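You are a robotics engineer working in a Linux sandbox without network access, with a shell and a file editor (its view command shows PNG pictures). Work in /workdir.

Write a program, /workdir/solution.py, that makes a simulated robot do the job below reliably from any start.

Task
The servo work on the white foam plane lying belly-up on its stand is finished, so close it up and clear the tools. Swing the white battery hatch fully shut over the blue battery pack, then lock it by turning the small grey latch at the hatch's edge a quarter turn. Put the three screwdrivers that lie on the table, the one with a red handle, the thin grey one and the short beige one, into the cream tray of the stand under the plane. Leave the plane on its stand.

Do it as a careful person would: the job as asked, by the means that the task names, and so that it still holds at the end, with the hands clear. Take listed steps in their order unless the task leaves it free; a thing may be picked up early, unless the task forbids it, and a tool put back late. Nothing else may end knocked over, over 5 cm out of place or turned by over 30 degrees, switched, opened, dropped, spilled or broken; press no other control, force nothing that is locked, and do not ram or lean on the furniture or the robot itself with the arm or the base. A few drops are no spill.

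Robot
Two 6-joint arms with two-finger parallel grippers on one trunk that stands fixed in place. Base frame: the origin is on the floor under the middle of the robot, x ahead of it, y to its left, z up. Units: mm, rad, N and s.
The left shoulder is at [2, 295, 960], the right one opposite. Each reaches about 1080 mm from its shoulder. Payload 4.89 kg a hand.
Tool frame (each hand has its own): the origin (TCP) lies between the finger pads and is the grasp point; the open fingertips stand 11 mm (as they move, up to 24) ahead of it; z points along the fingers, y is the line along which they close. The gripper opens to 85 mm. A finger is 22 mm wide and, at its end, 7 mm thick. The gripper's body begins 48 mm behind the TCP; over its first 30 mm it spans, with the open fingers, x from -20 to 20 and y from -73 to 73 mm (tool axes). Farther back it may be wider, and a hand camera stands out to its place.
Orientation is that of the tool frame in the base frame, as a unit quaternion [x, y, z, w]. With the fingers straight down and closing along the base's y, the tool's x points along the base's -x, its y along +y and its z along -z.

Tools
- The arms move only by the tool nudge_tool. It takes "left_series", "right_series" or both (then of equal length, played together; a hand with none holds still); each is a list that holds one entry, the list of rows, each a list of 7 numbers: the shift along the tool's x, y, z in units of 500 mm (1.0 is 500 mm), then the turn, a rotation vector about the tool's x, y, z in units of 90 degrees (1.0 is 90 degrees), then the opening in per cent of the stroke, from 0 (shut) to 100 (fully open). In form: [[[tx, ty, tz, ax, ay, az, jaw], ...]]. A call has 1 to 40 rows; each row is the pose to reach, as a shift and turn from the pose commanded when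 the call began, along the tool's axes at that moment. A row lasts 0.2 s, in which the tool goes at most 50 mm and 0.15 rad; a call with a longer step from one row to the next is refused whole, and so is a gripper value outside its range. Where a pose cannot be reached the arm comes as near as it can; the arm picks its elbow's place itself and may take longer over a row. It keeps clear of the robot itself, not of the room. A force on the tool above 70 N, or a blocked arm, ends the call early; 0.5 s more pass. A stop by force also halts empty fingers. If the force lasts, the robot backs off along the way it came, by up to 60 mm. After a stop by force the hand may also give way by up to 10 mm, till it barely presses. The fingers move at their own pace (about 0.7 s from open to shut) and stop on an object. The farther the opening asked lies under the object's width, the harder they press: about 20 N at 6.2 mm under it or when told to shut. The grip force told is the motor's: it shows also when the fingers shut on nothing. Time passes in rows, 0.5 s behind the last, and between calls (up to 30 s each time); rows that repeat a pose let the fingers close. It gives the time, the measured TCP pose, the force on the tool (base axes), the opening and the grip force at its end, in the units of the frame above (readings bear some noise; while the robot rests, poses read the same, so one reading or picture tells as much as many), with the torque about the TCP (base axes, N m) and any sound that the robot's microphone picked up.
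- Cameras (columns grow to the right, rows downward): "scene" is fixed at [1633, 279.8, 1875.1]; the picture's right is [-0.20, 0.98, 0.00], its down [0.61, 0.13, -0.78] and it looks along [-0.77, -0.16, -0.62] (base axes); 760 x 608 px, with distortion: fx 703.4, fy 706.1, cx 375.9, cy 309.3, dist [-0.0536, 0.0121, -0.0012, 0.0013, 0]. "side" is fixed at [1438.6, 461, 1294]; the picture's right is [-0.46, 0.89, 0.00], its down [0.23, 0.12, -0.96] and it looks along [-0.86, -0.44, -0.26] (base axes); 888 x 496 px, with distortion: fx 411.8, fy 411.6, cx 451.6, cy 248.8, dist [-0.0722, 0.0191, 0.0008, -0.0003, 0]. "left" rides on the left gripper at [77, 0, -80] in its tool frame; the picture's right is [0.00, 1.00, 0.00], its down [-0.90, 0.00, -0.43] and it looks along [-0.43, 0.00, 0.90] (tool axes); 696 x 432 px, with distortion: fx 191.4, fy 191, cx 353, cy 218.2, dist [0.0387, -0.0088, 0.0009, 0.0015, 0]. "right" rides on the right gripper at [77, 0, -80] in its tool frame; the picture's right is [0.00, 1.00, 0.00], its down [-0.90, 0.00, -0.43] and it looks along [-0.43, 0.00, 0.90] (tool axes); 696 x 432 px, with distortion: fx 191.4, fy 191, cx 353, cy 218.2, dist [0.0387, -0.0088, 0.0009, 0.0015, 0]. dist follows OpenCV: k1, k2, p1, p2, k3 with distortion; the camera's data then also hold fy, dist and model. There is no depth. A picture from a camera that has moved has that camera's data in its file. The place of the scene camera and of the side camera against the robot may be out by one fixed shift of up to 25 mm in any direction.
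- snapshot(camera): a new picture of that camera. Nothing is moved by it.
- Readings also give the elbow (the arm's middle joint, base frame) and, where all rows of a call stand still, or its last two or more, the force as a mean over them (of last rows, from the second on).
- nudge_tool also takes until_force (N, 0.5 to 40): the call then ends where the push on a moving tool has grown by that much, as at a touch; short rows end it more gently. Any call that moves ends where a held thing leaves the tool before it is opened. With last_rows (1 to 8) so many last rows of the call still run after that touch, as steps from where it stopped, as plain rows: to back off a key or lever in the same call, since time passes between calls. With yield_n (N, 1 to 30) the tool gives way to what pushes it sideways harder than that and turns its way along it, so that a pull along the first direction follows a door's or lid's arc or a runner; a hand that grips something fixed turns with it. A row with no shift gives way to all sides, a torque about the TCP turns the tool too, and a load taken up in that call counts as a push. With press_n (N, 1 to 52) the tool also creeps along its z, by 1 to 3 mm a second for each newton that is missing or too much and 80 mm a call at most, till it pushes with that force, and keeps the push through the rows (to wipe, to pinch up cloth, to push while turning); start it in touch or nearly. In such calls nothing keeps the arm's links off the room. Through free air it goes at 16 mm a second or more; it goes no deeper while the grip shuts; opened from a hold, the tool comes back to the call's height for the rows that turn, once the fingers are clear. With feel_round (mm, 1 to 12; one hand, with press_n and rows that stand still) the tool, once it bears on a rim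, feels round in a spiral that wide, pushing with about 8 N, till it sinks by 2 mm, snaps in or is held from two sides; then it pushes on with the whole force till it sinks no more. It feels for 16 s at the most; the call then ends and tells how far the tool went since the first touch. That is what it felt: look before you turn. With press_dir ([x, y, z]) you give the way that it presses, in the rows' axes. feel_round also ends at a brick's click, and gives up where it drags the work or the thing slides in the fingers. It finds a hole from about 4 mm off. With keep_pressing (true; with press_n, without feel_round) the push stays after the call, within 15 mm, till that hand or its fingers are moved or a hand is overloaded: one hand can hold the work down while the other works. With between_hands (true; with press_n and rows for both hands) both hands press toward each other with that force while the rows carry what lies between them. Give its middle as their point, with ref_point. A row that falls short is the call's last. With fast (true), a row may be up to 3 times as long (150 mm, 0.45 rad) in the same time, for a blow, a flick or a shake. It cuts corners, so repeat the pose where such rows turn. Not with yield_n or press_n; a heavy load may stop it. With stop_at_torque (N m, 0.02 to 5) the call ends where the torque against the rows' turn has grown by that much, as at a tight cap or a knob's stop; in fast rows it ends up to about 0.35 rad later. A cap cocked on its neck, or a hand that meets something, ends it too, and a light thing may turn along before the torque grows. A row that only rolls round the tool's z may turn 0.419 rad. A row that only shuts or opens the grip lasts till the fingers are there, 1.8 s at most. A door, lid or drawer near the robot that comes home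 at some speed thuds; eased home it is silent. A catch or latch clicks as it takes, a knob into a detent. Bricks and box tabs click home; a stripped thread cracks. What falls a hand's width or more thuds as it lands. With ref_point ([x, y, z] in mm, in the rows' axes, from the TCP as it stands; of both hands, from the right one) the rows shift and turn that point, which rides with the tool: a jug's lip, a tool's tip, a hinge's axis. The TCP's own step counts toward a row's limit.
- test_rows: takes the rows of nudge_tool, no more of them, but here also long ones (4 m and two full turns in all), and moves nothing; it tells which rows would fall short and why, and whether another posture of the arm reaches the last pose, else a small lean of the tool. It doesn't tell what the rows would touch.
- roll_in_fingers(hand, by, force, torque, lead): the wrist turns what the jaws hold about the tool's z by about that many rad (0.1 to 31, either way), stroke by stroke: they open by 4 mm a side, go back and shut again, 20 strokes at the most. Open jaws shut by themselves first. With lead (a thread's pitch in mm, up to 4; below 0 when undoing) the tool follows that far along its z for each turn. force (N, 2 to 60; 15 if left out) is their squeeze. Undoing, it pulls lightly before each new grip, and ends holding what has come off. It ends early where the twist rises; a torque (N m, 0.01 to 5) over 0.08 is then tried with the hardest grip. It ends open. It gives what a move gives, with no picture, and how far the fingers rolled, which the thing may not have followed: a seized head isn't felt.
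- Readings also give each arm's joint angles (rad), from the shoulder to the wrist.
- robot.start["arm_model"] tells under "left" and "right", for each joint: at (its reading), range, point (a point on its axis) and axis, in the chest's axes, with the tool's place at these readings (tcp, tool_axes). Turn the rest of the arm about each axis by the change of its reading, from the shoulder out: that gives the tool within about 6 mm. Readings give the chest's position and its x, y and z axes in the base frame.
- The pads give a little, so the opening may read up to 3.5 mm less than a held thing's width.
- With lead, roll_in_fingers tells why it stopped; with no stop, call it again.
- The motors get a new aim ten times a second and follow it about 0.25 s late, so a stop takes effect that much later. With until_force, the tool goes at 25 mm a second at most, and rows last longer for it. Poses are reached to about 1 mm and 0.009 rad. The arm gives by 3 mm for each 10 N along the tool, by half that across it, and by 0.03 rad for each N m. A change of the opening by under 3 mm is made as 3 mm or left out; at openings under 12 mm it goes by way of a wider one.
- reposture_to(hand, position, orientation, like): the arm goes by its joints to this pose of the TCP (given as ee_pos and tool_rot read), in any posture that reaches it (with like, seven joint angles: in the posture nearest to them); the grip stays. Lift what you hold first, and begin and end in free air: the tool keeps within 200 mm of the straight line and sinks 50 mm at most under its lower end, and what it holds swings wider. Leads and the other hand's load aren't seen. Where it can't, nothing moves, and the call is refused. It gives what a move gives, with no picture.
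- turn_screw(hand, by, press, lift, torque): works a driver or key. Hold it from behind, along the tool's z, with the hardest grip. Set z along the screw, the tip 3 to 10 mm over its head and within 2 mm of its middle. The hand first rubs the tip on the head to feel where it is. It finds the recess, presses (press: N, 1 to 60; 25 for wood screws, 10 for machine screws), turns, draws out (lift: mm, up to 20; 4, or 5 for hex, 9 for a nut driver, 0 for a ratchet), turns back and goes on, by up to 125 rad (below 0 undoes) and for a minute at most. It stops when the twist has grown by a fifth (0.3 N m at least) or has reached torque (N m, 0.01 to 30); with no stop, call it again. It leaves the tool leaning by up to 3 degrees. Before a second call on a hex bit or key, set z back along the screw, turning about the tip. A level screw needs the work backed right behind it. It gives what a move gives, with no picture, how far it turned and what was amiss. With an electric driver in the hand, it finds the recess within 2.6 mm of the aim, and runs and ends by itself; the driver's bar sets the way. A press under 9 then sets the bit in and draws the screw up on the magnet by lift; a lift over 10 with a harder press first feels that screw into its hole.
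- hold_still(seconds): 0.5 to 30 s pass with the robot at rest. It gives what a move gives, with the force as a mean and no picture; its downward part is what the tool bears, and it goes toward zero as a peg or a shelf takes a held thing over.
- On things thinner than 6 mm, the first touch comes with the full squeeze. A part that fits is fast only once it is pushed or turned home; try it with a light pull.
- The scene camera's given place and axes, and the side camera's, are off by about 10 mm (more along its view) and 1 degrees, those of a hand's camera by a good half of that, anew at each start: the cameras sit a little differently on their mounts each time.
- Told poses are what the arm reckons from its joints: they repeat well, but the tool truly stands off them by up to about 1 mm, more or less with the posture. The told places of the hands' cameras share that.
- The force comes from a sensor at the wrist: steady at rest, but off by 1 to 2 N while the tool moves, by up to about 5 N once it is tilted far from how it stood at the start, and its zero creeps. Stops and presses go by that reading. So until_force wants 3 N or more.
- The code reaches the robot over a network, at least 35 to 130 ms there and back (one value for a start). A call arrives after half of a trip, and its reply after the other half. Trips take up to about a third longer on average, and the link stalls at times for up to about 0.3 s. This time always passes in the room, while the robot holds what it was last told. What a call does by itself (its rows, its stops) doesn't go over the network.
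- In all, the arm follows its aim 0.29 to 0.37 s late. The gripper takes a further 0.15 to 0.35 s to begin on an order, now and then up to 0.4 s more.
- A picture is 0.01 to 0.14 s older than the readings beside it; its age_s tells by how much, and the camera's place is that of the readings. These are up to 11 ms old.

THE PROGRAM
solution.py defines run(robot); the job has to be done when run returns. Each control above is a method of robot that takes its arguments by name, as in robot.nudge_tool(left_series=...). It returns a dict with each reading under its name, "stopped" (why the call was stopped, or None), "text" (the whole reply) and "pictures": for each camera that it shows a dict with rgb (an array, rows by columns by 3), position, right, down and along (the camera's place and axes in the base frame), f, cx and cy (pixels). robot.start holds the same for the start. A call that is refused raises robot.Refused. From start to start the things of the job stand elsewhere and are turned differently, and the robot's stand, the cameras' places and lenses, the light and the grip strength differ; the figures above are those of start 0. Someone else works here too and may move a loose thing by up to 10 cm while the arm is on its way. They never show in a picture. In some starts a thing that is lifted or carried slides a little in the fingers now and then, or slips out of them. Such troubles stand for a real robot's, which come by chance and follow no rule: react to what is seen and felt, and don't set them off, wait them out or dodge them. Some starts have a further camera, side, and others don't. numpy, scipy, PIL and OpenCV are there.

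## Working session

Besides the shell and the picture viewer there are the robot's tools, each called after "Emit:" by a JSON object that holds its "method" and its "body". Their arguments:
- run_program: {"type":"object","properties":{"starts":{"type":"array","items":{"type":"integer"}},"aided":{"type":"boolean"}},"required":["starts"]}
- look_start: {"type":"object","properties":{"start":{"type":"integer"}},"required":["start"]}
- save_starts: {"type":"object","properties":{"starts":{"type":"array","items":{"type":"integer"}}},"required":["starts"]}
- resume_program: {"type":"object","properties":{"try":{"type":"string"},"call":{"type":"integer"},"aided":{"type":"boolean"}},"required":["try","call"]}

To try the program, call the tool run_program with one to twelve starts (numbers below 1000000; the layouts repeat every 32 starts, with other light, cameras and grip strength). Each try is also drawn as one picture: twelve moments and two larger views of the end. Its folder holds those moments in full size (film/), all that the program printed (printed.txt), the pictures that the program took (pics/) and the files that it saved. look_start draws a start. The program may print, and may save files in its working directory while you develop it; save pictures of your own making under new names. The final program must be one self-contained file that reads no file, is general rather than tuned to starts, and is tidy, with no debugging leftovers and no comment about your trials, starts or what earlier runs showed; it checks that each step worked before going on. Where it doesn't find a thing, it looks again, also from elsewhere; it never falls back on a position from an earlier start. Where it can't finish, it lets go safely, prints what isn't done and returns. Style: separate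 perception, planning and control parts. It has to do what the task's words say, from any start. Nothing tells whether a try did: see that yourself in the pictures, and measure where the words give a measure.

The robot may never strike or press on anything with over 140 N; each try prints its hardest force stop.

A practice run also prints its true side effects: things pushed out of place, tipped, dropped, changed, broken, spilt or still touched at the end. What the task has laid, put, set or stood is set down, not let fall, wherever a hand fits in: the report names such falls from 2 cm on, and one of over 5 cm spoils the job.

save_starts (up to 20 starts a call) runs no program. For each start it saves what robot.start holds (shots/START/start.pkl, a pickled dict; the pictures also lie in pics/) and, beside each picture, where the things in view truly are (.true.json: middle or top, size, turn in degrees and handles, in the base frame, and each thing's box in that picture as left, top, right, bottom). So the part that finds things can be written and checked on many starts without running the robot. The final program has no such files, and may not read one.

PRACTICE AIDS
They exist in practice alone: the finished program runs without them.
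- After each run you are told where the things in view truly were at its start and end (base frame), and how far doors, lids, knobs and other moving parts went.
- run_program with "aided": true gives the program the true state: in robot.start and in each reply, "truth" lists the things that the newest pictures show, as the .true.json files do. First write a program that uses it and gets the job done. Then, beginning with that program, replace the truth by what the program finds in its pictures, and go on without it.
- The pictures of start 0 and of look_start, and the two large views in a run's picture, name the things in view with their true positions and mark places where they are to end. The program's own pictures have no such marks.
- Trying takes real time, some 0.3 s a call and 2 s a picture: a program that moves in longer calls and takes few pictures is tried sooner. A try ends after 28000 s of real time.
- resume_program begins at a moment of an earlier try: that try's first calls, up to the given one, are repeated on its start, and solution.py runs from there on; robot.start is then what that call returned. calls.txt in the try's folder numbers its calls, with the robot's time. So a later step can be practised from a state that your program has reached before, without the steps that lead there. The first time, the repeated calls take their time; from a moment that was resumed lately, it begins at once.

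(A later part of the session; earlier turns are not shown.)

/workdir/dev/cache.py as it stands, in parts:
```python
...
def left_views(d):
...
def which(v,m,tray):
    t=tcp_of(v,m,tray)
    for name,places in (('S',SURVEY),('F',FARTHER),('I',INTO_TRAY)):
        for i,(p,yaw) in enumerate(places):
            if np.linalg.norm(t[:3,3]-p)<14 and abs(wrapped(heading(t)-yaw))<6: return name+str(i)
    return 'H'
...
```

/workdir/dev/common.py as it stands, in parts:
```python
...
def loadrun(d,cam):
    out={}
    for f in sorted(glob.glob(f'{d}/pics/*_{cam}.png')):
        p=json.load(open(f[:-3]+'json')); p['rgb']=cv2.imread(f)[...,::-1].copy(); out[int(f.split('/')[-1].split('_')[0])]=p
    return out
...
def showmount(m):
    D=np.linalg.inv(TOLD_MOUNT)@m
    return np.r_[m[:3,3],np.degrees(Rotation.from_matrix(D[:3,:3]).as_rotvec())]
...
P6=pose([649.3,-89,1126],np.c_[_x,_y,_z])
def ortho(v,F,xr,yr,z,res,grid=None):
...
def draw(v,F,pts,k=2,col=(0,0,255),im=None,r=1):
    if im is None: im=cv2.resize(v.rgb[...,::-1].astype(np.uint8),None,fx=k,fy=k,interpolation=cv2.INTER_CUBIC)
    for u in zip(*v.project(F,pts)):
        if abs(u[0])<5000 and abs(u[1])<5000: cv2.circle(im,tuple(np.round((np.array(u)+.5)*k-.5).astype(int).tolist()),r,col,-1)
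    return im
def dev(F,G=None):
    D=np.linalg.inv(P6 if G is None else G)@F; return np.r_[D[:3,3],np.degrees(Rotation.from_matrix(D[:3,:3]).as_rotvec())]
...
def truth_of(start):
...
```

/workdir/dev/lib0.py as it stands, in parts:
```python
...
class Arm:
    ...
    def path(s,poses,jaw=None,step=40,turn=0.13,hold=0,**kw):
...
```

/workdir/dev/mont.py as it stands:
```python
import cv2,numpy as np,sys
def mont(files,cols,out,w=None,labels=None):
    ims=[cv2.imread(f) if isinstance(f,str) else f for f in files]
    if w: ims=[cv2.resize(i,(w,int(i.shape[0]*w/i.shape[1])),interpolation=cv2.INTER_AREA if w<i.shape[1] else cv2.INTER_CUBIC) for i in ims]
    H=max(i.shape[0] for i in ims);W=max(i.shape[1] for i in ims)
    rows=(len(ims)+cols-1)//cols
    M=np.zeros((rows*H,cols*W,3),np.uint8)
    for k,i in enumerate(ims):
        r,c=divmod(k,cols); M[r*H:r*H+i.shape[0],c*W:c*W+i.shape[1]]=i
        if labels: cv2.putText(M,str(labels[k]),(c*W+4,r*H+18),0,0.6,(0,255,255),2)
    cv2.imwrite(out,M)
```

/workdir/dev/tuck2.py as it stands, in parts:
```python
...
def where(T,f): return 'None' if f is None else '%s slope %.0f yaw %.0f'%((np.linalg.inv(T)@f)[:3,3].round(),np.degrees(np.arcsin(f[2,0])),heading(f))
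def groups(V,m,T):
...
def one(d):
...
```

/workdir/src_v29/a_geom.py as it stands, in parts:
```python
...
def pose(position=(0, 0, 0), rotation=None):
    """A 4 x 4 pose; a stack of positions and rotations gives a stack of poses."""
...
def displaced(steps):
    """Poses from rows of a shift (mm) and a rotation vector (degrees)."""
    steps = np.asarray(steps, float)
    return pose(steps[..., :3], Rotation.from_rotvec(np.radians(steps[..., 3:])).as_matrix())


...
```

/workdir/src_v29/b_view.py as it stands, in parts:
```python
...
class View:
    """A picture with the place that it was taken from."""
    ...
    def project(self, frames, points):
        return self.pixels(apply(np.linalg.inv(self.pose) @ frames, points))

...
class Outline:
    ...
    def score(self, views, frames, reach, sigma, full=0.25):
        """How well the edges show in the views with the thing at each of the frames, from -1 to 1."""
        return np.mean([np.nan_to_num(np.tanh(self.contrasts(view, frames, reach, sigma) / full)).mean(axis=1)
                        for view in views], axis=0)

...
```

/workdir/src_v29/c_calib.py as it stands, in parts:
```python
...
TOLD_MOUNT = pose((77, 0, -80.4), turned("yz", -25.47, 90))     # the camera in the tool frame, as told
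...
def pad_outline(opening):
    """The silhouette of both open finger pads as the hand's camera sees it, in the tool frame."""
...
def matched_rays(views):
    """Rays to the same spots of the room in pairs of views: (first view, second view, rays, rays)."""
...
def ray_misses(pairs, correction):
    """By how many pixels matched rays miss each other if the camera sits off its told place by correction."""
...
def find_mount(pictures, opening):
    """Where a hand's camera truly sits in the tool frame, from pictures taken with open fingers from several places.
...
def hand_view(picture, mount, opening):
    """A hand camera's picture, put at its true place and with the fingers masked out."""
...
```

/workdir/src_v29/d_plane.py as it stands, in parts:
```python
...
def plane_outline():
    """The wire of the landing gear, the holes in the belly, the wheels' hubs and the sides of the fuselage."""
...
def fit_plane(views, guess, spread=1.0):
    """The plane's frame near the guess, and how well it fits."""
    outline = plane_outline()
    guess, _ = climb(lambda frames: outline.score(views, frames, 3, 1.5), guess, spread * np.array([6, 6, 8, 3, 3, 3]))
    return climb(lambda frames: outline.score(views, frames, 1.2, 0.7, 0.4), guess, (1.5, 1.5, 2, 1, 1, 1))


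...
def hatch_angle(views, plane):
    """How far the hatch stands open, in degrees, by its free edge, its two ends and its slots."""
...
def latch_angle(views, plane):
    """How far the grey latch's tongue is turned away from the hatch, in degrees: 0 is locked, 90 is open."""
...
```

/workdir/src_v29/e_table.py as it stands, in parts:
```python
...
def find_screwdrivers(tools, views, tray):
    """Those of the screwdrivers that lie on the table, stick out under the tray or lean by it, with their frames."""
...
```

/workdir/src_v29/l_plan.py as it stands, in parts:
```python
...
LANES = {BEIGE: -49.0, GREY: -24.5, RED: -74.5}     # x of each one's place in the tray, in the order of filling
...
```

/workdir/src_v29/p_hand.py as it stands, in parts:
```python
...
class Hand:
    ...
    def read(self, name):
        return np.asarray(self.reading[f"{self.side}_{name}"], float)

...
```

```bash
cd /workdir && python3 dev/cache.py 'runs/030_*' | cut -c1-200; cat > dev/repick2.py <<'E'
exec(open('/workdir/dev/tuck2.py').read().split("def one(")[0])
ims=[]
for d in sys.argv[1:]:
    V,m,T=left_views(d); ks=list(V); G=groups(V,m,T)
    a=find_screwdrivers(LANES,[V[k] for k,w in G[0]],T); b=find_screwdrivers(LANES,[V[k] for k,w in G[1]],T)
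    kh=max(k for k in ks if k<G[1][0][0] and which(V[k],m,T)=='H')
    print(d,'hover pic',kh,'next survey pic',G[1][0][0])
    for t in b: print('    ',t.name,where(T,a.get(t)),'->',where(T,b[t]))
    last=[k for k in ks if which(V[k],m,T)=='I0'][-1]
    ims.append(np.hstack([ortho(V[k],T,(-260,120),(0,400),z,1.4) for k,z in ((G[0][0][0],-48),(kh,-48),(G[1][-1][0],-48),(last,-18))]))
cv2.imwrite('out/repick.png',np.vstack(ims))
E
python3 dev/repick2.py runs/030_start4000 runs/030_start4203 runs/030_start4270 runs/030_start4337; for s in 4000 4203 4270 4337; do awk '{printf "%s", ($4=="snapshot")?"S":"n"}' runs/030_start$s/calls.txt; echo; done; awk '{printf "%s", ($4=="snapshot")?"S":"n"}' runs/030_start4370/calls.txt
```

```text
runs/030_start4000 S0 S1 S2 S3 H S3 S2 S1 S0 H I0 H I0 H I0 S3 S2 S1 S0
runs/030_start4033 S0 S1 S2 S3 H I0 H I0 H I0 S3 S2 S1 S0
runs/030_start4067 S0 S1 S2 S3 H I0 H I0 H I0 S3 S2 S1 S0
runs/030_start4101 S0 S1 S2 S3 H I0 H I0 H I0 S3 S2 S1 S0
runs/030_start4134 S0 S1 S2 S3 H I0 H I0 H I0 S3 S2 S1 S0
runs/030_start4169 S0 S1 S2 S3 H I0 H I0 H I0 S3 S2 S1 S0
runs/030_start4203 S0 H S2 S3 H I0 H I0 H I0 S3 S2 S1 S0
runs/030_start4236 S0 S1 S2 S3 H I0 H I0 H I0 S3 S2 S1 S0
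runs/030_start4270 S0 S1 S2 S3 H I0 H S3 S2 S1 S0 H I0 H I0 S3 S2 S1 S0
runs/030_start4303 S0 S1 S2 S3 H I0 H I0 H I0 S3 S2 S1 S0
runs/030_start4337 S0 S1 S2 S3 H I0 H S3 S2 S1 S0 H I0 H I0 S3 S2 S1 S0
runs/030_start4370 S0 S1 S2 S3 H I0 H I0 H I0 S3 S2 S1 S0
runs/030_start4000 hover pic 63 next survey pic 76
     red screwdriver [-44. 399. -45.] slope 0 yaw 117 -> [-44. 399. -45.] slope 0 yaw 118
     thin grey screwdriver [-48. 269. -46.] slope 0 yaw 135 -> [-48. 268. -46.] slope 0 yaw 135
     short beige screwdriver [-126.  199.  -48.] slope 0 yaw 135 -> [-111.  272.  -48.] slope 0 yaw 141
SnSnSnSnSnSnSnnnnnnSnSnSnnnnnnnSnSnSnnnnSnSnSnSnSnnnnnnnnnSnSnSnSnSnnnnnnnnnnnnnnSnSnnnnnnnnnnnnnnnSnSnnnnnnnnnnnnnnSnSnSnSnS
SnSnSnSnSnSnSnnnnnnSnSnSnnnnnnnnSnSnSnnnnnnnnSnSnSnnnnSnSnSnSnSnnnnnnnnnnnnnnnSnSnnnnnnnnnnnnnnnSnSnnnnnnnnnnnnnnnSnSnSnSnS
SnSnSnSnSnSnSnnnnnnSnSnSnnnnnnnnSnSnSnnnnSnSnSnSnSnnnnnnnnnnnnnnnSnSnnnnnnnnnSnSnSnSnSnnnnnnnnnnnnnnnSnSnnnnnnnnnnnnnnnSnSnSnSnS
SnSnSnSnSnSnSnnnnnnSnSnSnnnnnnnnSnSnSnnnnSnSnSnSnSnnnnnnnnnnnnnnnSnSnnnnnnnnSnSnSnSnSnnnnnnnnnnnnnnnSnSnnnnnnnnnnnnnnnSnSnSnSnS
SnSnSnSnSnSnSnnnnnnSnSnSnnnnnnnnSnSnSnnnnSnSnSnSnSnnnnnnnnnnnnnnnSnSnnnnnnnnnnnnnnnSnSnnnnnnnnnnnnnSnSnSnSnSTraceback (most recent call last):
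  File "/workdir/dev/repick2.py", line 5, in <module>
    a=find_screwdrivers(LANES,[V[k] for k,w in G[0]],T); b=find_screwdrivers(LANES,[V[k] for k,w in G[1]],T)
                                                                                                    ~^^^
IndexError: list index out of range
```

View /workdir/out/repick.png

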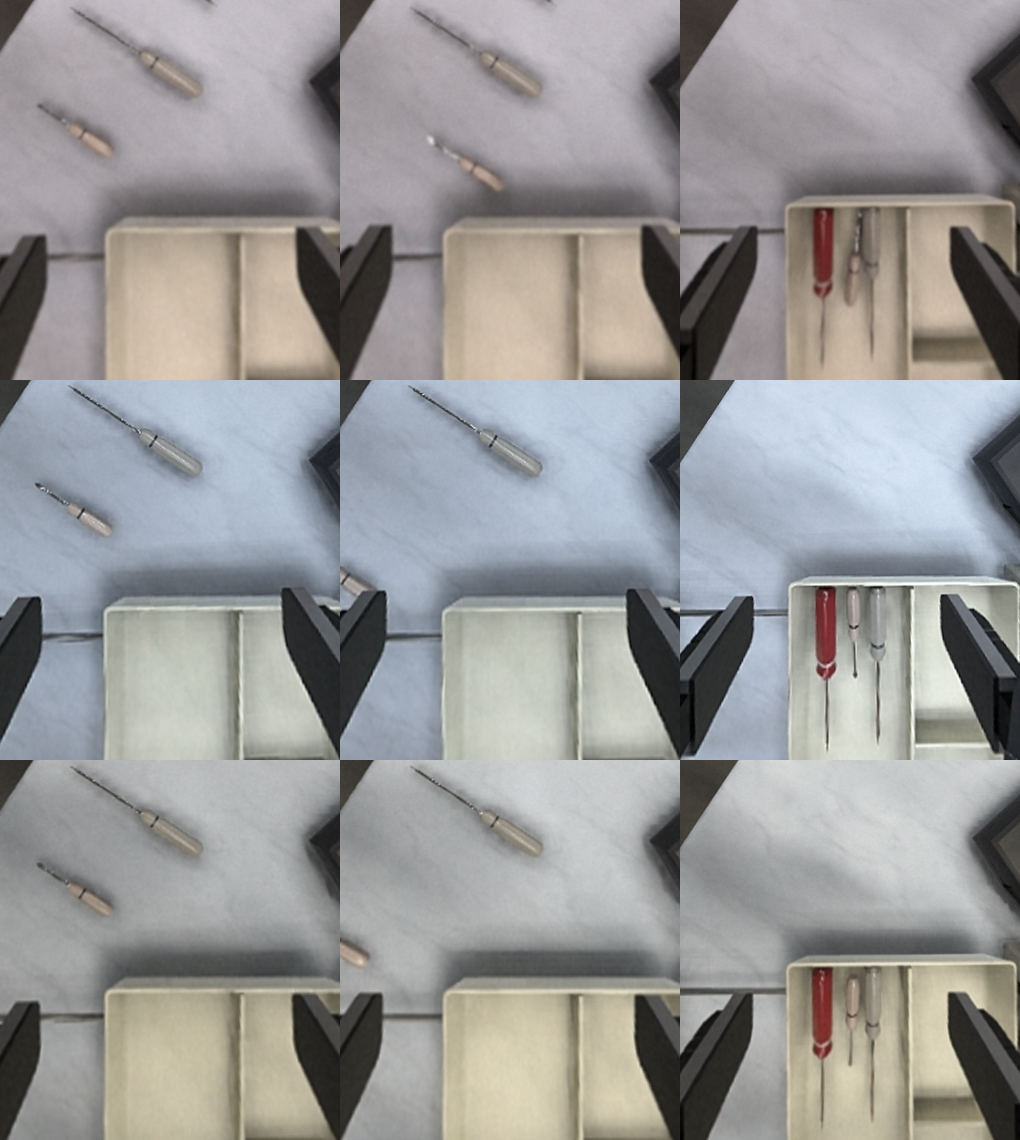

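View /workdir/runs/030_start4203/film.png

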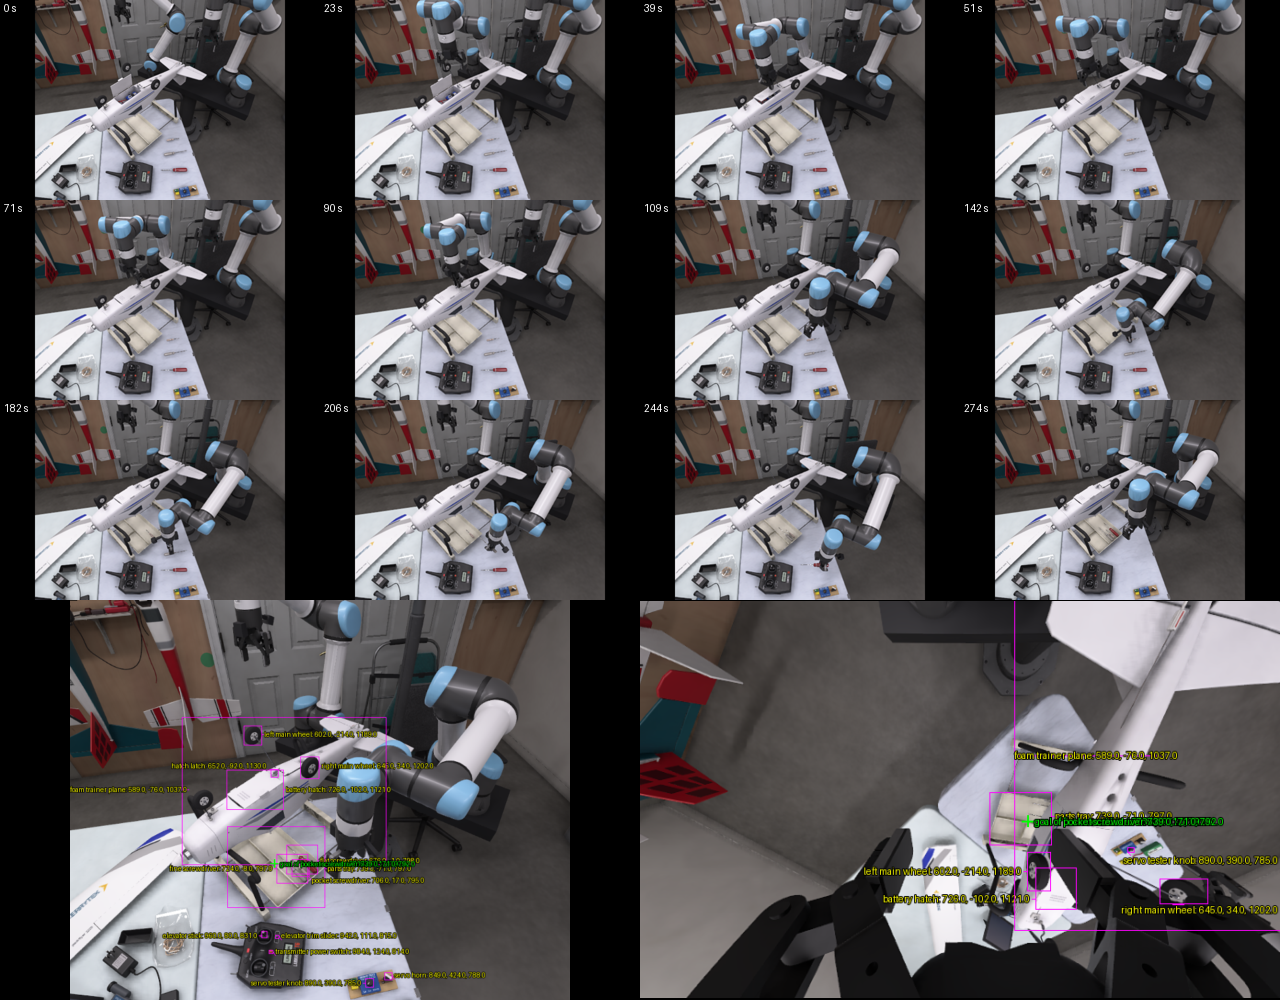

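```bash
cd /workdir && python3 dev/repick2.py runs/030_start4000 runs/030_start4270 runs/030_start4337; cat > dev/l4203.py <<'E'
from common import *
P=loadrun('runs/030_start4203','right'); ks=sorted(P)[1:]; print(ks)
m,_=find_mount([P[k] for k in ks[:7]],85.); V=[hand_view(P[k],m,85.) for k in ks]
pl,f=fit_plane(V[4:7],P6); ims=[]
for i in (7,10,13):
    pl,f=fit_plane(V[i:i+3],pl,0.5); print(ks[i],round(f,2),dev(pl),'latch',latch_angle(V[i:i+3],pl),'hatch',hatch_angle(V[i:i+3],pl))
    ims.append(ortho(V[i],pl,(-30,30),(-30,30),1.5,0.2))
cv2.imwrite('out/l4203.png',np.hstack(ims))
E
python3 dev/l4203.py; sed -n 24,46p runs/030_start4203/calls.txt | tr '\n' ';'
```

```text
runs/030_start4000 hover pic 63 next survey pic 76
     red screwdriver [-44. 399. -45.] slope 0 yaw 117 -> [-44. 399. -45.] slope 0 yaw 118
     thin grey screwdriver [-48. 269. -46.] slope 0 yaw 135 -> [-48. 268. -46.] slope 0 yaw 135
     short beige screwdriver [-126.  199.  -48.] slope 0 yaw 135 -> [-111.  272.  -48.] slope 0 yaw 141
runs/030_start4270 hover pic 88 next survey pic 100
     red screwdriver [-82. 474. -44.] slope 0 yaw -28 -> [-82. 474. -44.] slope 0 yaw -28
     thin grey screwdriver [-48. 267. -46.] slope 0 yaw 135 -> [-10. 205. -46.] slope 0 yaw 136
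runs/030_start4337 hover pic 87 next survey pic 98
     red screwdriver [-11. 399. -44.] slope 0 yaw -18 -> [-11. 399. -44.] slope 0 yaw -18
     thin grey screwdriver [-49. 268. -46.] slope 0 yaw 136 -> [-24. 187. -46.] slope 0 yaw 137
[1, 3, 6, 8, 11, 14, 17, 27, 29, 32, 44, 46, 49, 60, 62, 65]
27 0.33 [-1.56 -1.47 -3.17 -0.08  0.25  0.02] latch 91.5 hatch 2.5
44 0.34 [-2.13 -2.53 -3.93  0.27  0.62 -0.05] latch 5.0 hatch 5.0
60 0.33 [-1.37 -3.76 -3.95  1.2   0.43  0.05] latch 3.5 hatch 3.5
24 51.5 s snapshot;25 53.9 s nudge_tool;26 55.1 s nudge_tool;27 57.4 s nudge_tool;28 59.7 s nudge_tool;29 65.8 s nudge_tool;30 68.0 s nudge_tool;31 69.5 s nudge_tool;32 71.4 s nudge_tool;33 71.5 s snapshot;34 73.0 s nudge_tool;35 73.1 s snapshot;36 76.5 s nudge_tool;37 76.6 s snapshot;38 80.4 s nudge_tool;39 81.5 s nudge_tool;40 83.8 s nudge_tool;41 86.2 s nudge_tool;42 87.5 s nudge_tool;43 89.6 s nudge_tool;44 91.1 s nudge_tool;45 93.1 s nudge_tool;46 93.2 s snapshot;
```

View /workdir/out/repick.png

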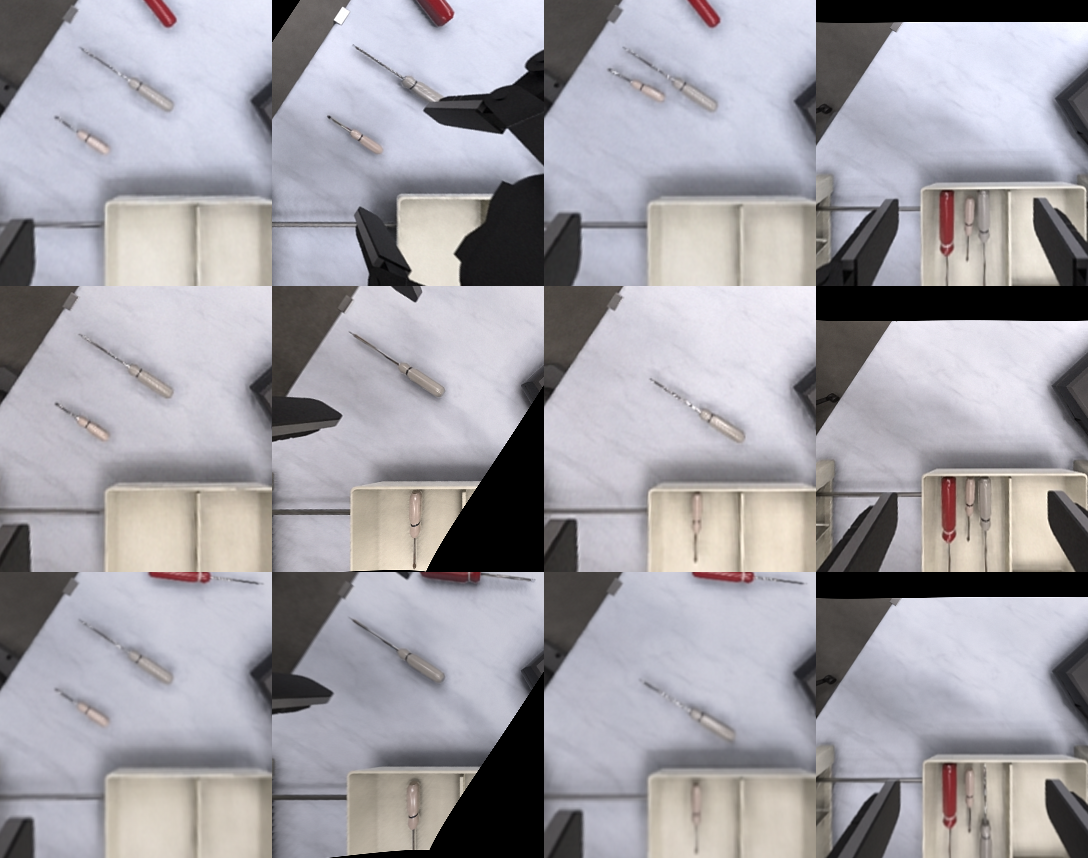

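View /workdir/out/l4203.png

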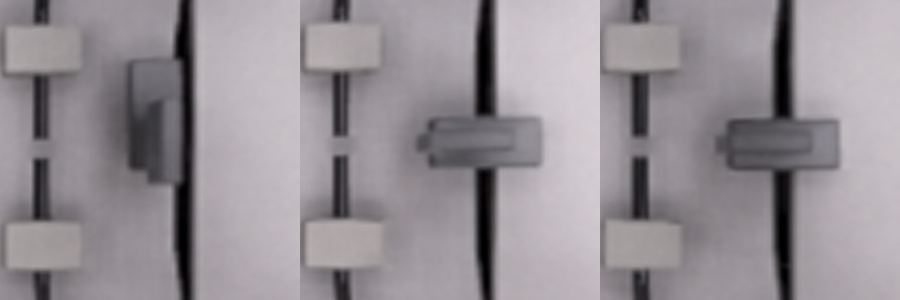

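```bash
cd /workdir && cat > dev/hl.py <<'E'
import os; os.environ['OMP_NUM_THREADS']='1'
from common import *
cv2.setNumThreads(1)
def right_views(d):
    f='/workdir/out/rcache_'+os.path.basename(d)+'.pkl'
    P=loadrun(d,'right'); ks=sorted(P)[1:]
    if not os.path.exists(f):
        m,ft=find_mount([P[k] for k in ks[:7]],85.); pickle.dump((m,ft),open(f,'wb'))
    m,ft=pickle.load(open(f,'rb'))
    return [hand_view(P[k],m,85.) for k in ks],m,ft
def one(d):
    V,m,ft=right_views(d); tr=truth_of(int(d.split('start')[1]))['plane']
    pl,f=fit_plane(V[4:7],tr); s='%s n%d mount %.2f far %.2f'%(d[5:],len(V),ft,f)
    for i in (7,10):
        pl,f=fit_plane(V[i:i+3],pl,0.5)
        s+=' | %.2f %s L%.1f H%.1f'%(f,np.array2string(dev(pl,tr),precision=1,suppress_small=True) if i==7 else '',latch_angle(V[i:i+3],pl),hatch_angle(V[i:i+3],pl))
    return s
if __name__=='__main__':
    from multiprocessing import Pool
    ds=sorted(sum([glob.glob(a) for a in sys.argv[1:]],[]))
    with Pool(2) as p:
        for r in p.imap(one,ds): print(r,flush=True)
E
time python3 dev/hl.py 'runs/030_*' 'runs/029_*' 'runs/026_*' 'runs/022_*'
```

```text
022_start1007 n13 mount 0.54 far 0.53 | 0.38 [-0.4  0.  -1.6 -0.3  0.5  0.1] L90.5 H1.0 | 0.38  L-0.5 H1.5
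022_start1028 n13 mount 0.51 far 0.57 | 0.42 [-0.1  0.3 -0.3 -0.5  0.4  0.2] L91.5 H1.0 | 0.42  L-1.0 H0.5
022_start1063 n13 mount 0.46 far 0.55 | 0.40 [ 0.1  0.2 -0.6 -0.5  0.2  0.1] L92.5 H0.5 | 0.38  L0.0 H1.5
022_start1098 n13 mount 0.49 far 0.54 | 0.37 [-0.5  0.3  0.2  0.1  0.   0.2] L91.0 H0.5 | 0.37  L0.0 H0.5
022_start1133 n13 mount 0.47 far 0.49 | 0.37 [-0.3  0.6 -0.4 -0.3  0.4  0.1] L91.5 H0.5 | 0.37  L-1.5 H1.0
022_start1168 n13 mount 0.46 far 0.51 | 0.37 [ 0.1  0.8 -0.8 -0.3  0.2  0.2] L92.5 H0.5 | 0.37  L-2.0 H0.5
022_start1203 n13 mount 0.48 far 0.53 | 0.40 [-0.6  1.2 -0.9 -0.2  0.3  0.1] L91.5 H0.5 | 0.40  L-1.5 H1.0
022_start1238 n13 mount 0.45 far 0.51 | 0.38 [ 0.5  0.6 -1.2 -0.4  0.4  0.1] L92.5 H1.0 | 0.38  L-1.5 H0.5
022_start1273 n13 mount 0.46 far 0.53 | 0.33 [-0.4  0.5 -1.7 -0.3  0.6  0.2] L90.0 H1.5 | 0.33  L-0.5 H1.5
022_start1308 n13 mount 0.41 far 0.47 | 0.38 [ 0.2  0.1 -1.7 -0.   0.1  0.2] L92.5 H0.0 | 0.37  L-1.0 H0.0
022_start1343 n13 mount 0.53 far 0.54 | 0.37 [-0.  -0.3 -1.2 -0.2  0.4  0.1] L91.5 H1.0 | 0.37  L-0.5 H0.0
022_start1359 n13 mount 0.40 far 0.44 | 0.37 [-0.2 -0.2 -1.  -0.3  0.4  0.2] L92.5 H1.0 | 0.36  L-2.0 H0.5
026_start2016 n13 mount 0.49 far 0.54 | 0.39 [ 0.7  0.4 -1.2 -0.4  0.4  0.1] L92.0 H0.0 | 0.38  L-2.0 H0.5
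026_start2051 n13 mount 0.54 far 0.56 | 0.38 [ 0.3 -0.2 -0.6 -0.3  0.2  0. ] L90.5 H0.5 | 0.38  L-1.0 H0.5
026_start2086 n13 mount 0.49 far 0.52 | 0.39 [ 0.4 -0.9 -1.  -0.5  0.2  0. ] L91.5 H0.5 | 0.38  L-0.5 H1.0
026_start2121 n13 mount 0.43 far 0.46 | 0.38 [ 0.1  0.7 -1.  -0.3  0.3  0.1] L92.5 H0.5 | 0.37  L0.0 H0.5
026_start2156 n13 mount 0.48 far 0.52 | 0.38 [ 0.1  0.4 -0.6 -0.5  0.3 -0.1] L92.5 H0.5 | 0.38  L-0.5 H0.5
026_start2190 n13 mount 0.45 far 0.49 | 0.37 [ 0.3  0.2 -1.2 -0.4  0.4  0.2] L91.0 H1.5 | 0.36  L-1.5 H1.5
026_start2225 n13 mount 0.46 far 0.55 | 0.42 [ 0.8 -1.  -0.1 -0.3  0.2  0.1] L90.5 H1.0 | 0.43  L-0.5 H0.5
026_start2260 n13 mount 0.41 far 0.44 | 0.37 [ 0.2  0.5 -0.7 -0.4  0.2  0.1] L92.5 H0.0 | 0.37  L-0.5 H0.5
026_start2295 n13 mount 0.52 far 0.55 | 0.33 [-0.4 -0.3 -1.5  0.5  0.3  0.4] L90.5 H2.0 | 0.34  L0.5 H1.5
026_start2330 n13 mount 0.43 far 0.52 | 0.35 [-0.  -0.  -0.8 -0.6  0.1  0.1] L92.0 H0.5 | 0.36  L0.0 H0.5
026_start2365 n13 mount 0.46 far 0.49 | 0.35 [ 0.  -0.  -1.6 -0.3  0.2  0.2] L91.5 H-0.5 | 0.36  L-0.5 H1.0
026_start2398 n13 mount 0.48 far 0.51 | 0.37 [ 0.3  0.5 -1.  -0.6  0.2 -0. ] L93.5 H0.5 | 0.37  L-2.0 H0.5
029_start3012 n13 mount 0.42 far 0.45 | 0.38 [-0.   0.5 -0.5 -0.5  0.2  0.1] L92.0 H1.0 | 0.38  L-2.0 H1.0
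029_start3047 n13 mount 0.54 far 0.57 | 0.37 [ 1.  -0.2 -0.4 -0.4  0.1 -0. ] L91.0 H0.5 | 0.37  L-0.5 H0.5
029_start3082 n13 mount 0.57 far 0.55 | 0.38 [-0.1  0.5 -1.5 -0.3  0.3  0.1] L91.5 H0.5 | 0.38  L0.0 H0.5
029_start3117 n13 mount 0.58 far 0.55 | 0.38 [-0.4  0.9 -0.5 -0.5  0.2 -0.1] L91.5 H1.0 | 0.38  L-0.5 H1.5
029_start3152 n13 mount 0.42 far 0.46 | 0.38 [ 0.5  0.2 -0.5 -0.3  0.1  0.2] L93.5 H0.0 | 0.38  L-0.5 H0.0
029_start3187 n13 mount 0.50 far 0.52 | 0.40 [-0.8 -0.4 -0.2 -0.2  0.1  0.3] L91.5 H0.5 | 0.40  L0.5 H1.0
029_start3222 n13 mount 0.53 far 0.56 | 0.39 [-0.7  0.7 -0.8 -0.2  0.3  0.1] L93.0 H0.5 | 0.39  L-1.0 H0.5
029_start3257 n13 mount 0.55 far 0.53 | 0.35 [-0.3  0.8 -0.8 -0.3  0.5  0.3] L91.0 H1.5 | 0.34  L0.5 H0.5
029_start3292 n13 mount 0.44 far 0.48 | 0.35 [ 0.9  0.1 -0.2 -0.4  0.3  0.1] L91.0 H1.0 | 0.35  L-1.5 H0.5
029_start3327 n13 mount 0.38 far 0.47 | 0.37 [-0.   0.7 -0.5 -0.1  0.3  0.2] L92.0 H0.5 | 0.36  L-0.5 H1.0
029_start3330 n13 mount 0.58 far 0.53 | 0.35 [-0.   0.  -0.8 -0.7  0.4  0.1] L91.5 H0.5 | 0.36  L0.5 H1.0
029_start3368 n13 mount 0.53 far 0.54 | 0.41 [ 0.4 -0.4 -0.6 -0.5  0.2  0. ] L91.0 H0.5 | 0.40  L-1.0 H0.0
030_start4000 n13 mount 0.54 far 0.57 | 0.41 [-0.6  0.4 -0.8 -0.2  0.3  0. ] L91.5 H1.0 | 0.41  L-0.5 H0.0
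030_start4033 n13 mount 0.55 far 0.55 | 0.38 [ 0.9 -0.5 -0.  -0.4  0.2  0.1] L90.5 H1.0 | 0.38  L0.5 H1.0
030_start4067 n13 mount 0.47 far 0.51 | 0.34 [ 0.4  0.6 -1.1 -0.4  0.2  0.3] L92.5 H1.0 | 0.34  L-0.5 H0.5
030_start4101 n13 mount 0.49 far 0.53 | 0.40 [ 0.1  0.4 -1.  -0.4  0.3  0.1] L91.0 H0.5 | 0.40  L-1.0 H0.5
030_start4134 n13 mount 0.52 far 0.56 | 0.37 [-0.1  0.6 -0.7 -0.5  0.2  0. ] L91.0 H1.0 | 0.37  L-0.5 H1.0
030_start4169 n13 mount 0.43 far 0.51 | 0.39 [ 0.8  0.1 -1.2 -0.4  0.3 -0. ] L91.5 H1.0 | 0.39  L-0.5 H1.0
030_start4203 n16 mount 0.50 far 0.45 | 0.33 [-1.6 -1.5 -3.2 -0.1  0.2  0.3] L90.5 H2.5 | 0.34  L5.0 H5.0
030_start4236 n13 mount 0.43 far 0.51 | 0.38 [-0.7 -0.1 -1.4 -0.1  0.4  0.1] L91.0 H1.0 | 0.37  L-0.5 H0.0
030_start4270 n13 mount 0.44 far 0.49 | 0.37 [ 0.1 -0.1 -0.5 -0.5  0.3  0.1] L91.5 H1.0 | 0.37  L-0.5 H0.5
030_start4303 n13 mount 0.36 far 0.45 | 0.37 [ 0.1 -0.3 -0.9 -0.3  0.4 -0.1] L93.0 H0.0 | 0.37  L-2.0 H0.0
030_start4337 n13 mount 0.44 far 0.48 | 0.35 [ 0.4  0.5 -0.9 -0.4  0.2  0.1] L91.0 H1.0 | 0.36  L-1.5 H1.5
030_start4370 n13 mount 0.49 far 0.50 | 0.35 [ 0.3 -0.  -0.9 -0.2  0.3  0.1] L91.5 H1.0 | 0.36  L0.0 H1.5
real	1m26.990s
user	2m34.240s
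sys	0m14.177s
```

```bash
cd /workdir && cat > dev/l4203b.py <<'E'
exec(open('/workdir/dev/hl.py').read().split("def one(")[0])
ims=[]
for d in ('runs/030_start4203','runs/030_start4236'):
    V,m,ft=right_views(d); tr=truth_of(int(d.split('start')[1]))['plane']
    P=loadrun(d,'right'); ks=sorted(P)[1:]
    print(d,showmount(m),[ (P[k]['f'],P[k].get('age_s')) for k in ks[:1]])
    print('tcp',[ (v.told@np.linalg.inv(TOLD_MOUNT))[:3,3].round() for v in V[:7]])
    for sel in (ks[:4],ks[:7],ks[:10],ks[1:]):
        mm,f=find_mount([P[k] for k in sel],85.); pairs=matched_rays([View(P[k]) for k in sel])
        r=ray_misses(pairs,np.linalg.inv(TOLD_MOUNT)@mm)
        W=[hand_view(P[k],mm,85.) for k in ks]; pl,g=fit_plane(W[7:10],tr,0.5)
        print(len(sel),showmount(mm),round(f,2),len(pairs),len(r),'med %.2f'%np.median(np.abs(r)),'plane',dev(pl,tr),round(g,2))
    pl,f=fit_plane(V[7:10],tr,0.5)
    ims.append(np.hstack([draw(V[i],pl,plane_outline().points,k=1,r=0) for i in (4,7)]))
cv2.imwrite('out/l4203.png',np.vstack(ims))
E
python3 dev/l4203b.py
```

```text
runs/030_start4203 [ 67.83 -10.13 -76.8    0.12   0.21  -0.12] [(191.4, 0.123)]
tcp [array([ 271., -527., 1318.]), array([ 468., -170., 1319.]), array([ 498., -169., 1318.]), array([ 520., -168., 1319.]), array([ 617.,  -90., 1259.]), array([ 650., -103., 1258.]), array([ 668., -125., 1258.])]
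4 [ 67.66 -10.25 -76.94   0.25   0.25  -0.13] 0.47 6 317 med 4.94 plane [-1.76 -1.59 -3.45 -0.24  0.28  0.32] 0.33
7 [ 67.83 -10.13 -76.8    0.12   0.21  -0.12] 0.5 21 1065 med 9.76 plane [-1.55 -1.45 -3.17 -0.07  0.15  0.27] 0.33
10 [ 67.87 -10.04 -76.97   0.14   0.19  -0.04] 0.49 45 2389 med 11.44 plane [-1.65 -1.4  -3.1  -0.11  0.19  0.2 ] 0.33
15 [ 67.95  -9.7  -77.04   0.13   0.1    0.18] 0.45 96 5821 med 3.97 plane [-1.68 -1.18 -3.03 -0.11  0.19 -0.05] 0.33
runs/030_start4236 [ 74.94   6.06 -79.97   0.24   0.65  -0.14] [(191.4, 0.042)]
tcp [array([ 355., -155., 1340.]), array([ 470., -170., 1320.]), array([ 499., -170., 1320.]), array([ 520., -171., 1320.]), array([ 618.,  -93., 1263.]), array([ 653., -104., 1259.]), array([ 670., -129., 1257.])]
4 [ 74.96   5.81 -79.92   0.2    0.71  -0.29] 0.46 6 355 med 1.31 plane [-0.62 -0.12 -1.42 -0.13  0.36  0.27] 0.38
7 [ 74.94   6.06 -79.97   0.24   0.65  -0.14] 0.43 21 1267 med 2.52 plane [-0.69 -0.09 -1.4  -0.09  0.35  0.12] 0.38
10 [ 75.     6.13 -79.99   0.21   0.62  -0.11] 0.4 45 2778 med 2.53 plane [-0.7  -0.01 -1.36 -0.14  0.36  0.07] 0.38
12 [ 74.96   6.27 -80.05   0.22   0.59  -0.06] 0.37 63 4220 med 1.49 plane [-0.69  0.01 -1.29 -0.11  0.36  0.02] 0.38
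```

View /workdir/out/l4203.png

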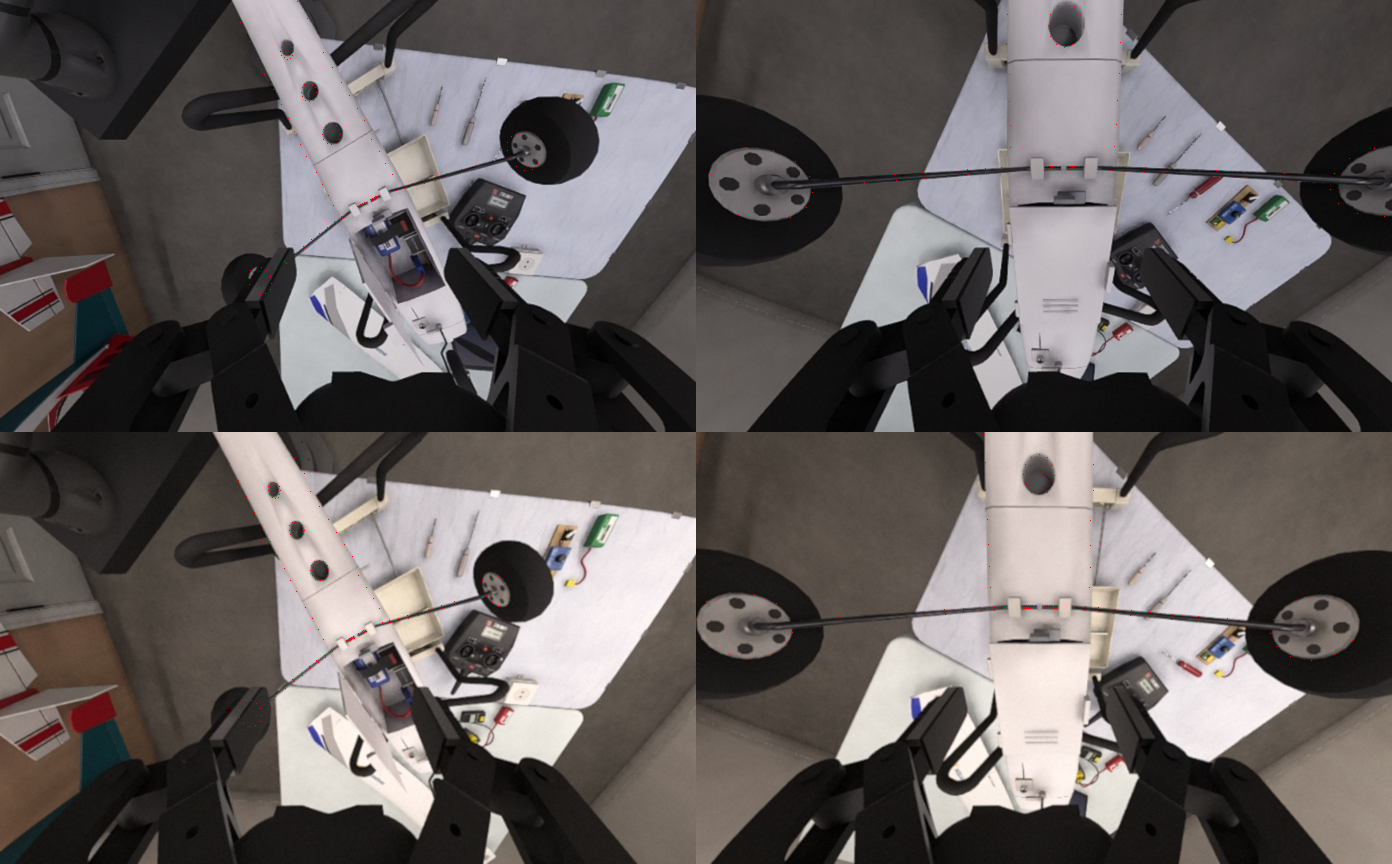

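```bash
cd /workdir && cat > dev/l4203c.py <<'E'
exec(open('/workdir/dev/hl.py').read().split("def one(")[0])
for d in ('runs/030_start4203','runs/030_start4236'):
    V,m,ft=right_views(d); P=loadrun(d,'right'); ks=sorted(P)[1:]
    print(d,'ages',[P[k].get('age_s') for k in ks], P[ks[0]]['dist'], P[ks[0]]['cx'],P[ks[0]]['cy'])
    W=[View(P[k]) for k in ks[:7]]; pairs=matched_rays(W); C=np.linalg.inv(TOLD_MOUNT)@m
    print(' '.join('%d%d:%d/%.1f/%.1f'%(W.index(p[0]),W.index(p[1]),len(p[2]),*np.percentile(np.abs(ray_misses([p],C)),(25,50))) for p in pairs))
    for f in (2.0,0.5):
        r=least_squares(lambda x:np.r_[ray_misses(pairs,C@displaced(x)),x*[.2,.2,.2,1,1,1]],np.zeros(6) if f>1 else r.x,loss='cauchy',f_scale=f)
    for name,CC in (('pad',C),('free',C@displaced(r.x))):
        e=np.abs(ray_misses(pairs,CC)); print(name,showmount(TOLD_MOUNT@CC),'inliers<0.5px %.2f <1 %.2f <3 %.2f'%((e<.5).mean(),(e<1).mean(),(e<3).mean()))
E
python3 dev/l4203c.py
```

```text
runs/030_start4203 ages [0.123, 0.119, 0.122, 0.125, 0.12, 0.104, 0.13, 0.109, 0.126, 0.105, 0.121, 0.108, 0.124, 0.121, 0.105, 0.117] [0.0387, -0.0088, 0.0009, 0.0015, 0] 353.0 218.2
01:42/0.8/5.5 02:43/0.3/19.0 03:30/8.8/51.7 04:44/0.4/47.0 05:36/15.9/78.5 06:35/8.3/63.8 12:66/0.2/1.0 13:43/3.5/41.1 14:36/0.7/30.8 15:31/0.3/1.5 16:35/0.8/53.1 23:93/0.1/0.5 24:123/0.1/0.4 25:55/0.4/10.1 26:42/16.2/64.9 34:71/0.3/0.5 35:52/1.9/36.0 36:34/2.2/55.2 45:51/0.5/37.4 46:45/22.9/89.4 56:58/0.3/0.7
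pad [ 67.83 -10.13 -76.8    0.12   0.21  -0.12] inliers<0.5px 0.30 <1 0.38 <3 0.44
free [ 65.74  -9.78 -77.28   0.26   0.19  -0.07] inliers<0.5px 0.32 <1 0.39 <3 0.44
runs/030_start4236 ages [0.042, 0.041, 0.029, 0.027, 0.03, 0.026, 0.019, 0.037, 0.036, 0.03, 0.03, 0.018, 0.039] [0.0387, -0.0088, 0.0009, 0.0015, 0] 353.0 218.2
01:81/0.2/0.5 02:47/0.4/5.0 03:28/1.6/12.6 04:32/1.5/47.1 05:43/1.8/43.6 06:36/0.5/4.6 12:58/0.3/0.6 13:37/3.8/43.7 14:50/0.3/3.4 15:44/0.3/3.0 16:39/0.4/21.1 23:104/0.2/0.8 24:162/0.1/0.5 25:57/0.4/7.5 26:48/15.9/69.6 34:109/0.2/0.5 35:64/0.3/8.4 36:50/43.1/108.3 45:64/0.4/7.1 46:44/11.1/42.1 56:70/0.2/1.9
pad [ 74.94   6.06 -79.97   0.24   0.65  -0.14] inliers<0.5px 0.34 <1 0.44 <3 0.51
free [ 75.26   6.36 -69.32   0.21   0.65  -0.28] inliers<0.5px 0.35 <1 0.44 <3 0.51
```

```bash
cd /workdir && cat > dev/l4203d.py <<'E'
exec(open('/workdir/dev/hl.py').read().split("def one(")[0])
from scipy.optimize import minimize
ims=[]
for d in ('runs/030_start4203','runs/030_start4236','runs/026_start2295'):
    V,m,ft=right_views(d); tr=truth_of(int(d.split('start')[1]))['plane']; O=plane_outline()
    W=V[4:10]; T=[v.pose@np.linalg.inv(m) for v in W]; pl,f=fit_plane(W,tr,0.5)
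    print(d,'per view plane',[np.round(dev(fit_plane([v],pl,0.2)[0],tr)[:3],1).tolist() for v in W])
    def cost(x):
        mm=m@displaced(x[:6]*[1,1,1,.3,.3,.3])
        for v,t in zip(W,T): v.pose=t@mm
        return -O.score(W,(pl@displaced(x[6:]*[1,1,1,.4,.4,.4]))[None],1.2,0.7,0.4)[0]
    x=np.zeros(12)
    for _ in range(3): x=minimize(cost,x,method='Nelder-Mead',options=dict(initial_simplex=np.vstack([x,x+np.eye(12)]),maxfev=1200)).x
    print('   pad',showmount(m),round(f,3),'joint',showmount(m@displaced(x[:6]*[1,1,1,.3,.3,.3])),round(-cost(x),3),'plane',dev(pl@displaced(x[6:]*[1,1,1,.4,.4,.4]),tr))
    v=V[4]; v.rgb=np.clip(255*(np.mean([u.rgb for u in V[:7]],axis=0)/255)**0.6,0,255); v.pose=m
    im=draw(v,np.eye(4),pad_outline(85.).points,k=4,r=1); u,w=v.project(np.eye(4),pad_outline(85.).points)
    y0=int(w.min()*4)-25; ims.append(np.hstack([im[y0:y0+290,int(c*4)-130:int(c*4)+130] for c in (u[:32].mean(),u[32:].mean())]))
cv2.imwrite('out/l4203.png',np.vstack(ims[:2]))
E
python3 dev/l4203d.py
```

```text
runs/030_start4203 per view plane [[-1.8, 1.0, -1.2], [-0.7, -2.4, -2.4], [0.1, -2.4, -1.0], [-1.6, -0.7, -1.5], [-2.5, 0.3, -3.2], [0.3, -1.3, -1.6]]
   pad [ 67.83 -10.13 -76.8    0.12   0.21  -0.12] 0.377 joint [ 66.34  -9.32 -74.19  -0.03   0.06  -0.27] 0.436 plane [ 0.18 -0.1  -3.54 -0.12 -0.09  0.48]
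runs/030_start4236 per view plane [[-0.7, 0.2, -1.0], [-0.7, -0.3, -0.2], [-0.4, -0.7, -0.6], [-0.6, 0.0, -1.2], [-0.6, -0.1, -1.8], [-0.1, -0.8, 0.4]]
   pad [ 74.94   6.06 -79.97   0.24   0.65  -0.14] 0.441 joint [ 74.76   6.08 -79.85   0.22   0.65  -0.12] 0.442 plane [-0.54 -0.14 -1.03 -0.06  0.27  0.21]
runs/026_start2295 per view plane [[-0.1, 0.4, -0.4], [-0.2, -0.3, -0.5], [0.4, -0.8, -0.7], [-0.1, 0.3, -1.2], [-0.5, 1.3, -2.5], [0.1, -0.2, -1.5]]
   pad [ 64.64   0.69 -70.34   0.08   0.32  -0.71] 0.437 joint [ 63.05   0.22 -68.65   0.23   0.41  -1.13] 0.454 plane [ 0.69 -0.07 -2.31 -0.32  0.11  0.47]
```

View /workdir/out/l4203.png

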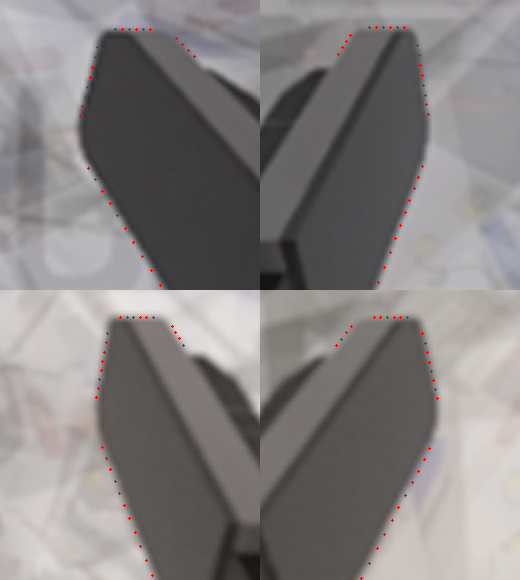

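Emit:
{"method": "save_starts", "body": {"starts": [4203,2295,4236]}}

```text
shots/4203: start.pkl, pics/000_scene.true.json, pics/000_right.true.json, pics/000_left.true.json, pics/000_side.true.json
shots/2295: start.pkl, pics/000_scene.true.json, pics/000_right.true.json, pics/000_left.true.json, pics/000_side.true.json
shots/4236: start.pkl, pics/000_scene.true.json, pics/000_right.true.json, pics/000_left.true.json, pics/000_side.true.json
```

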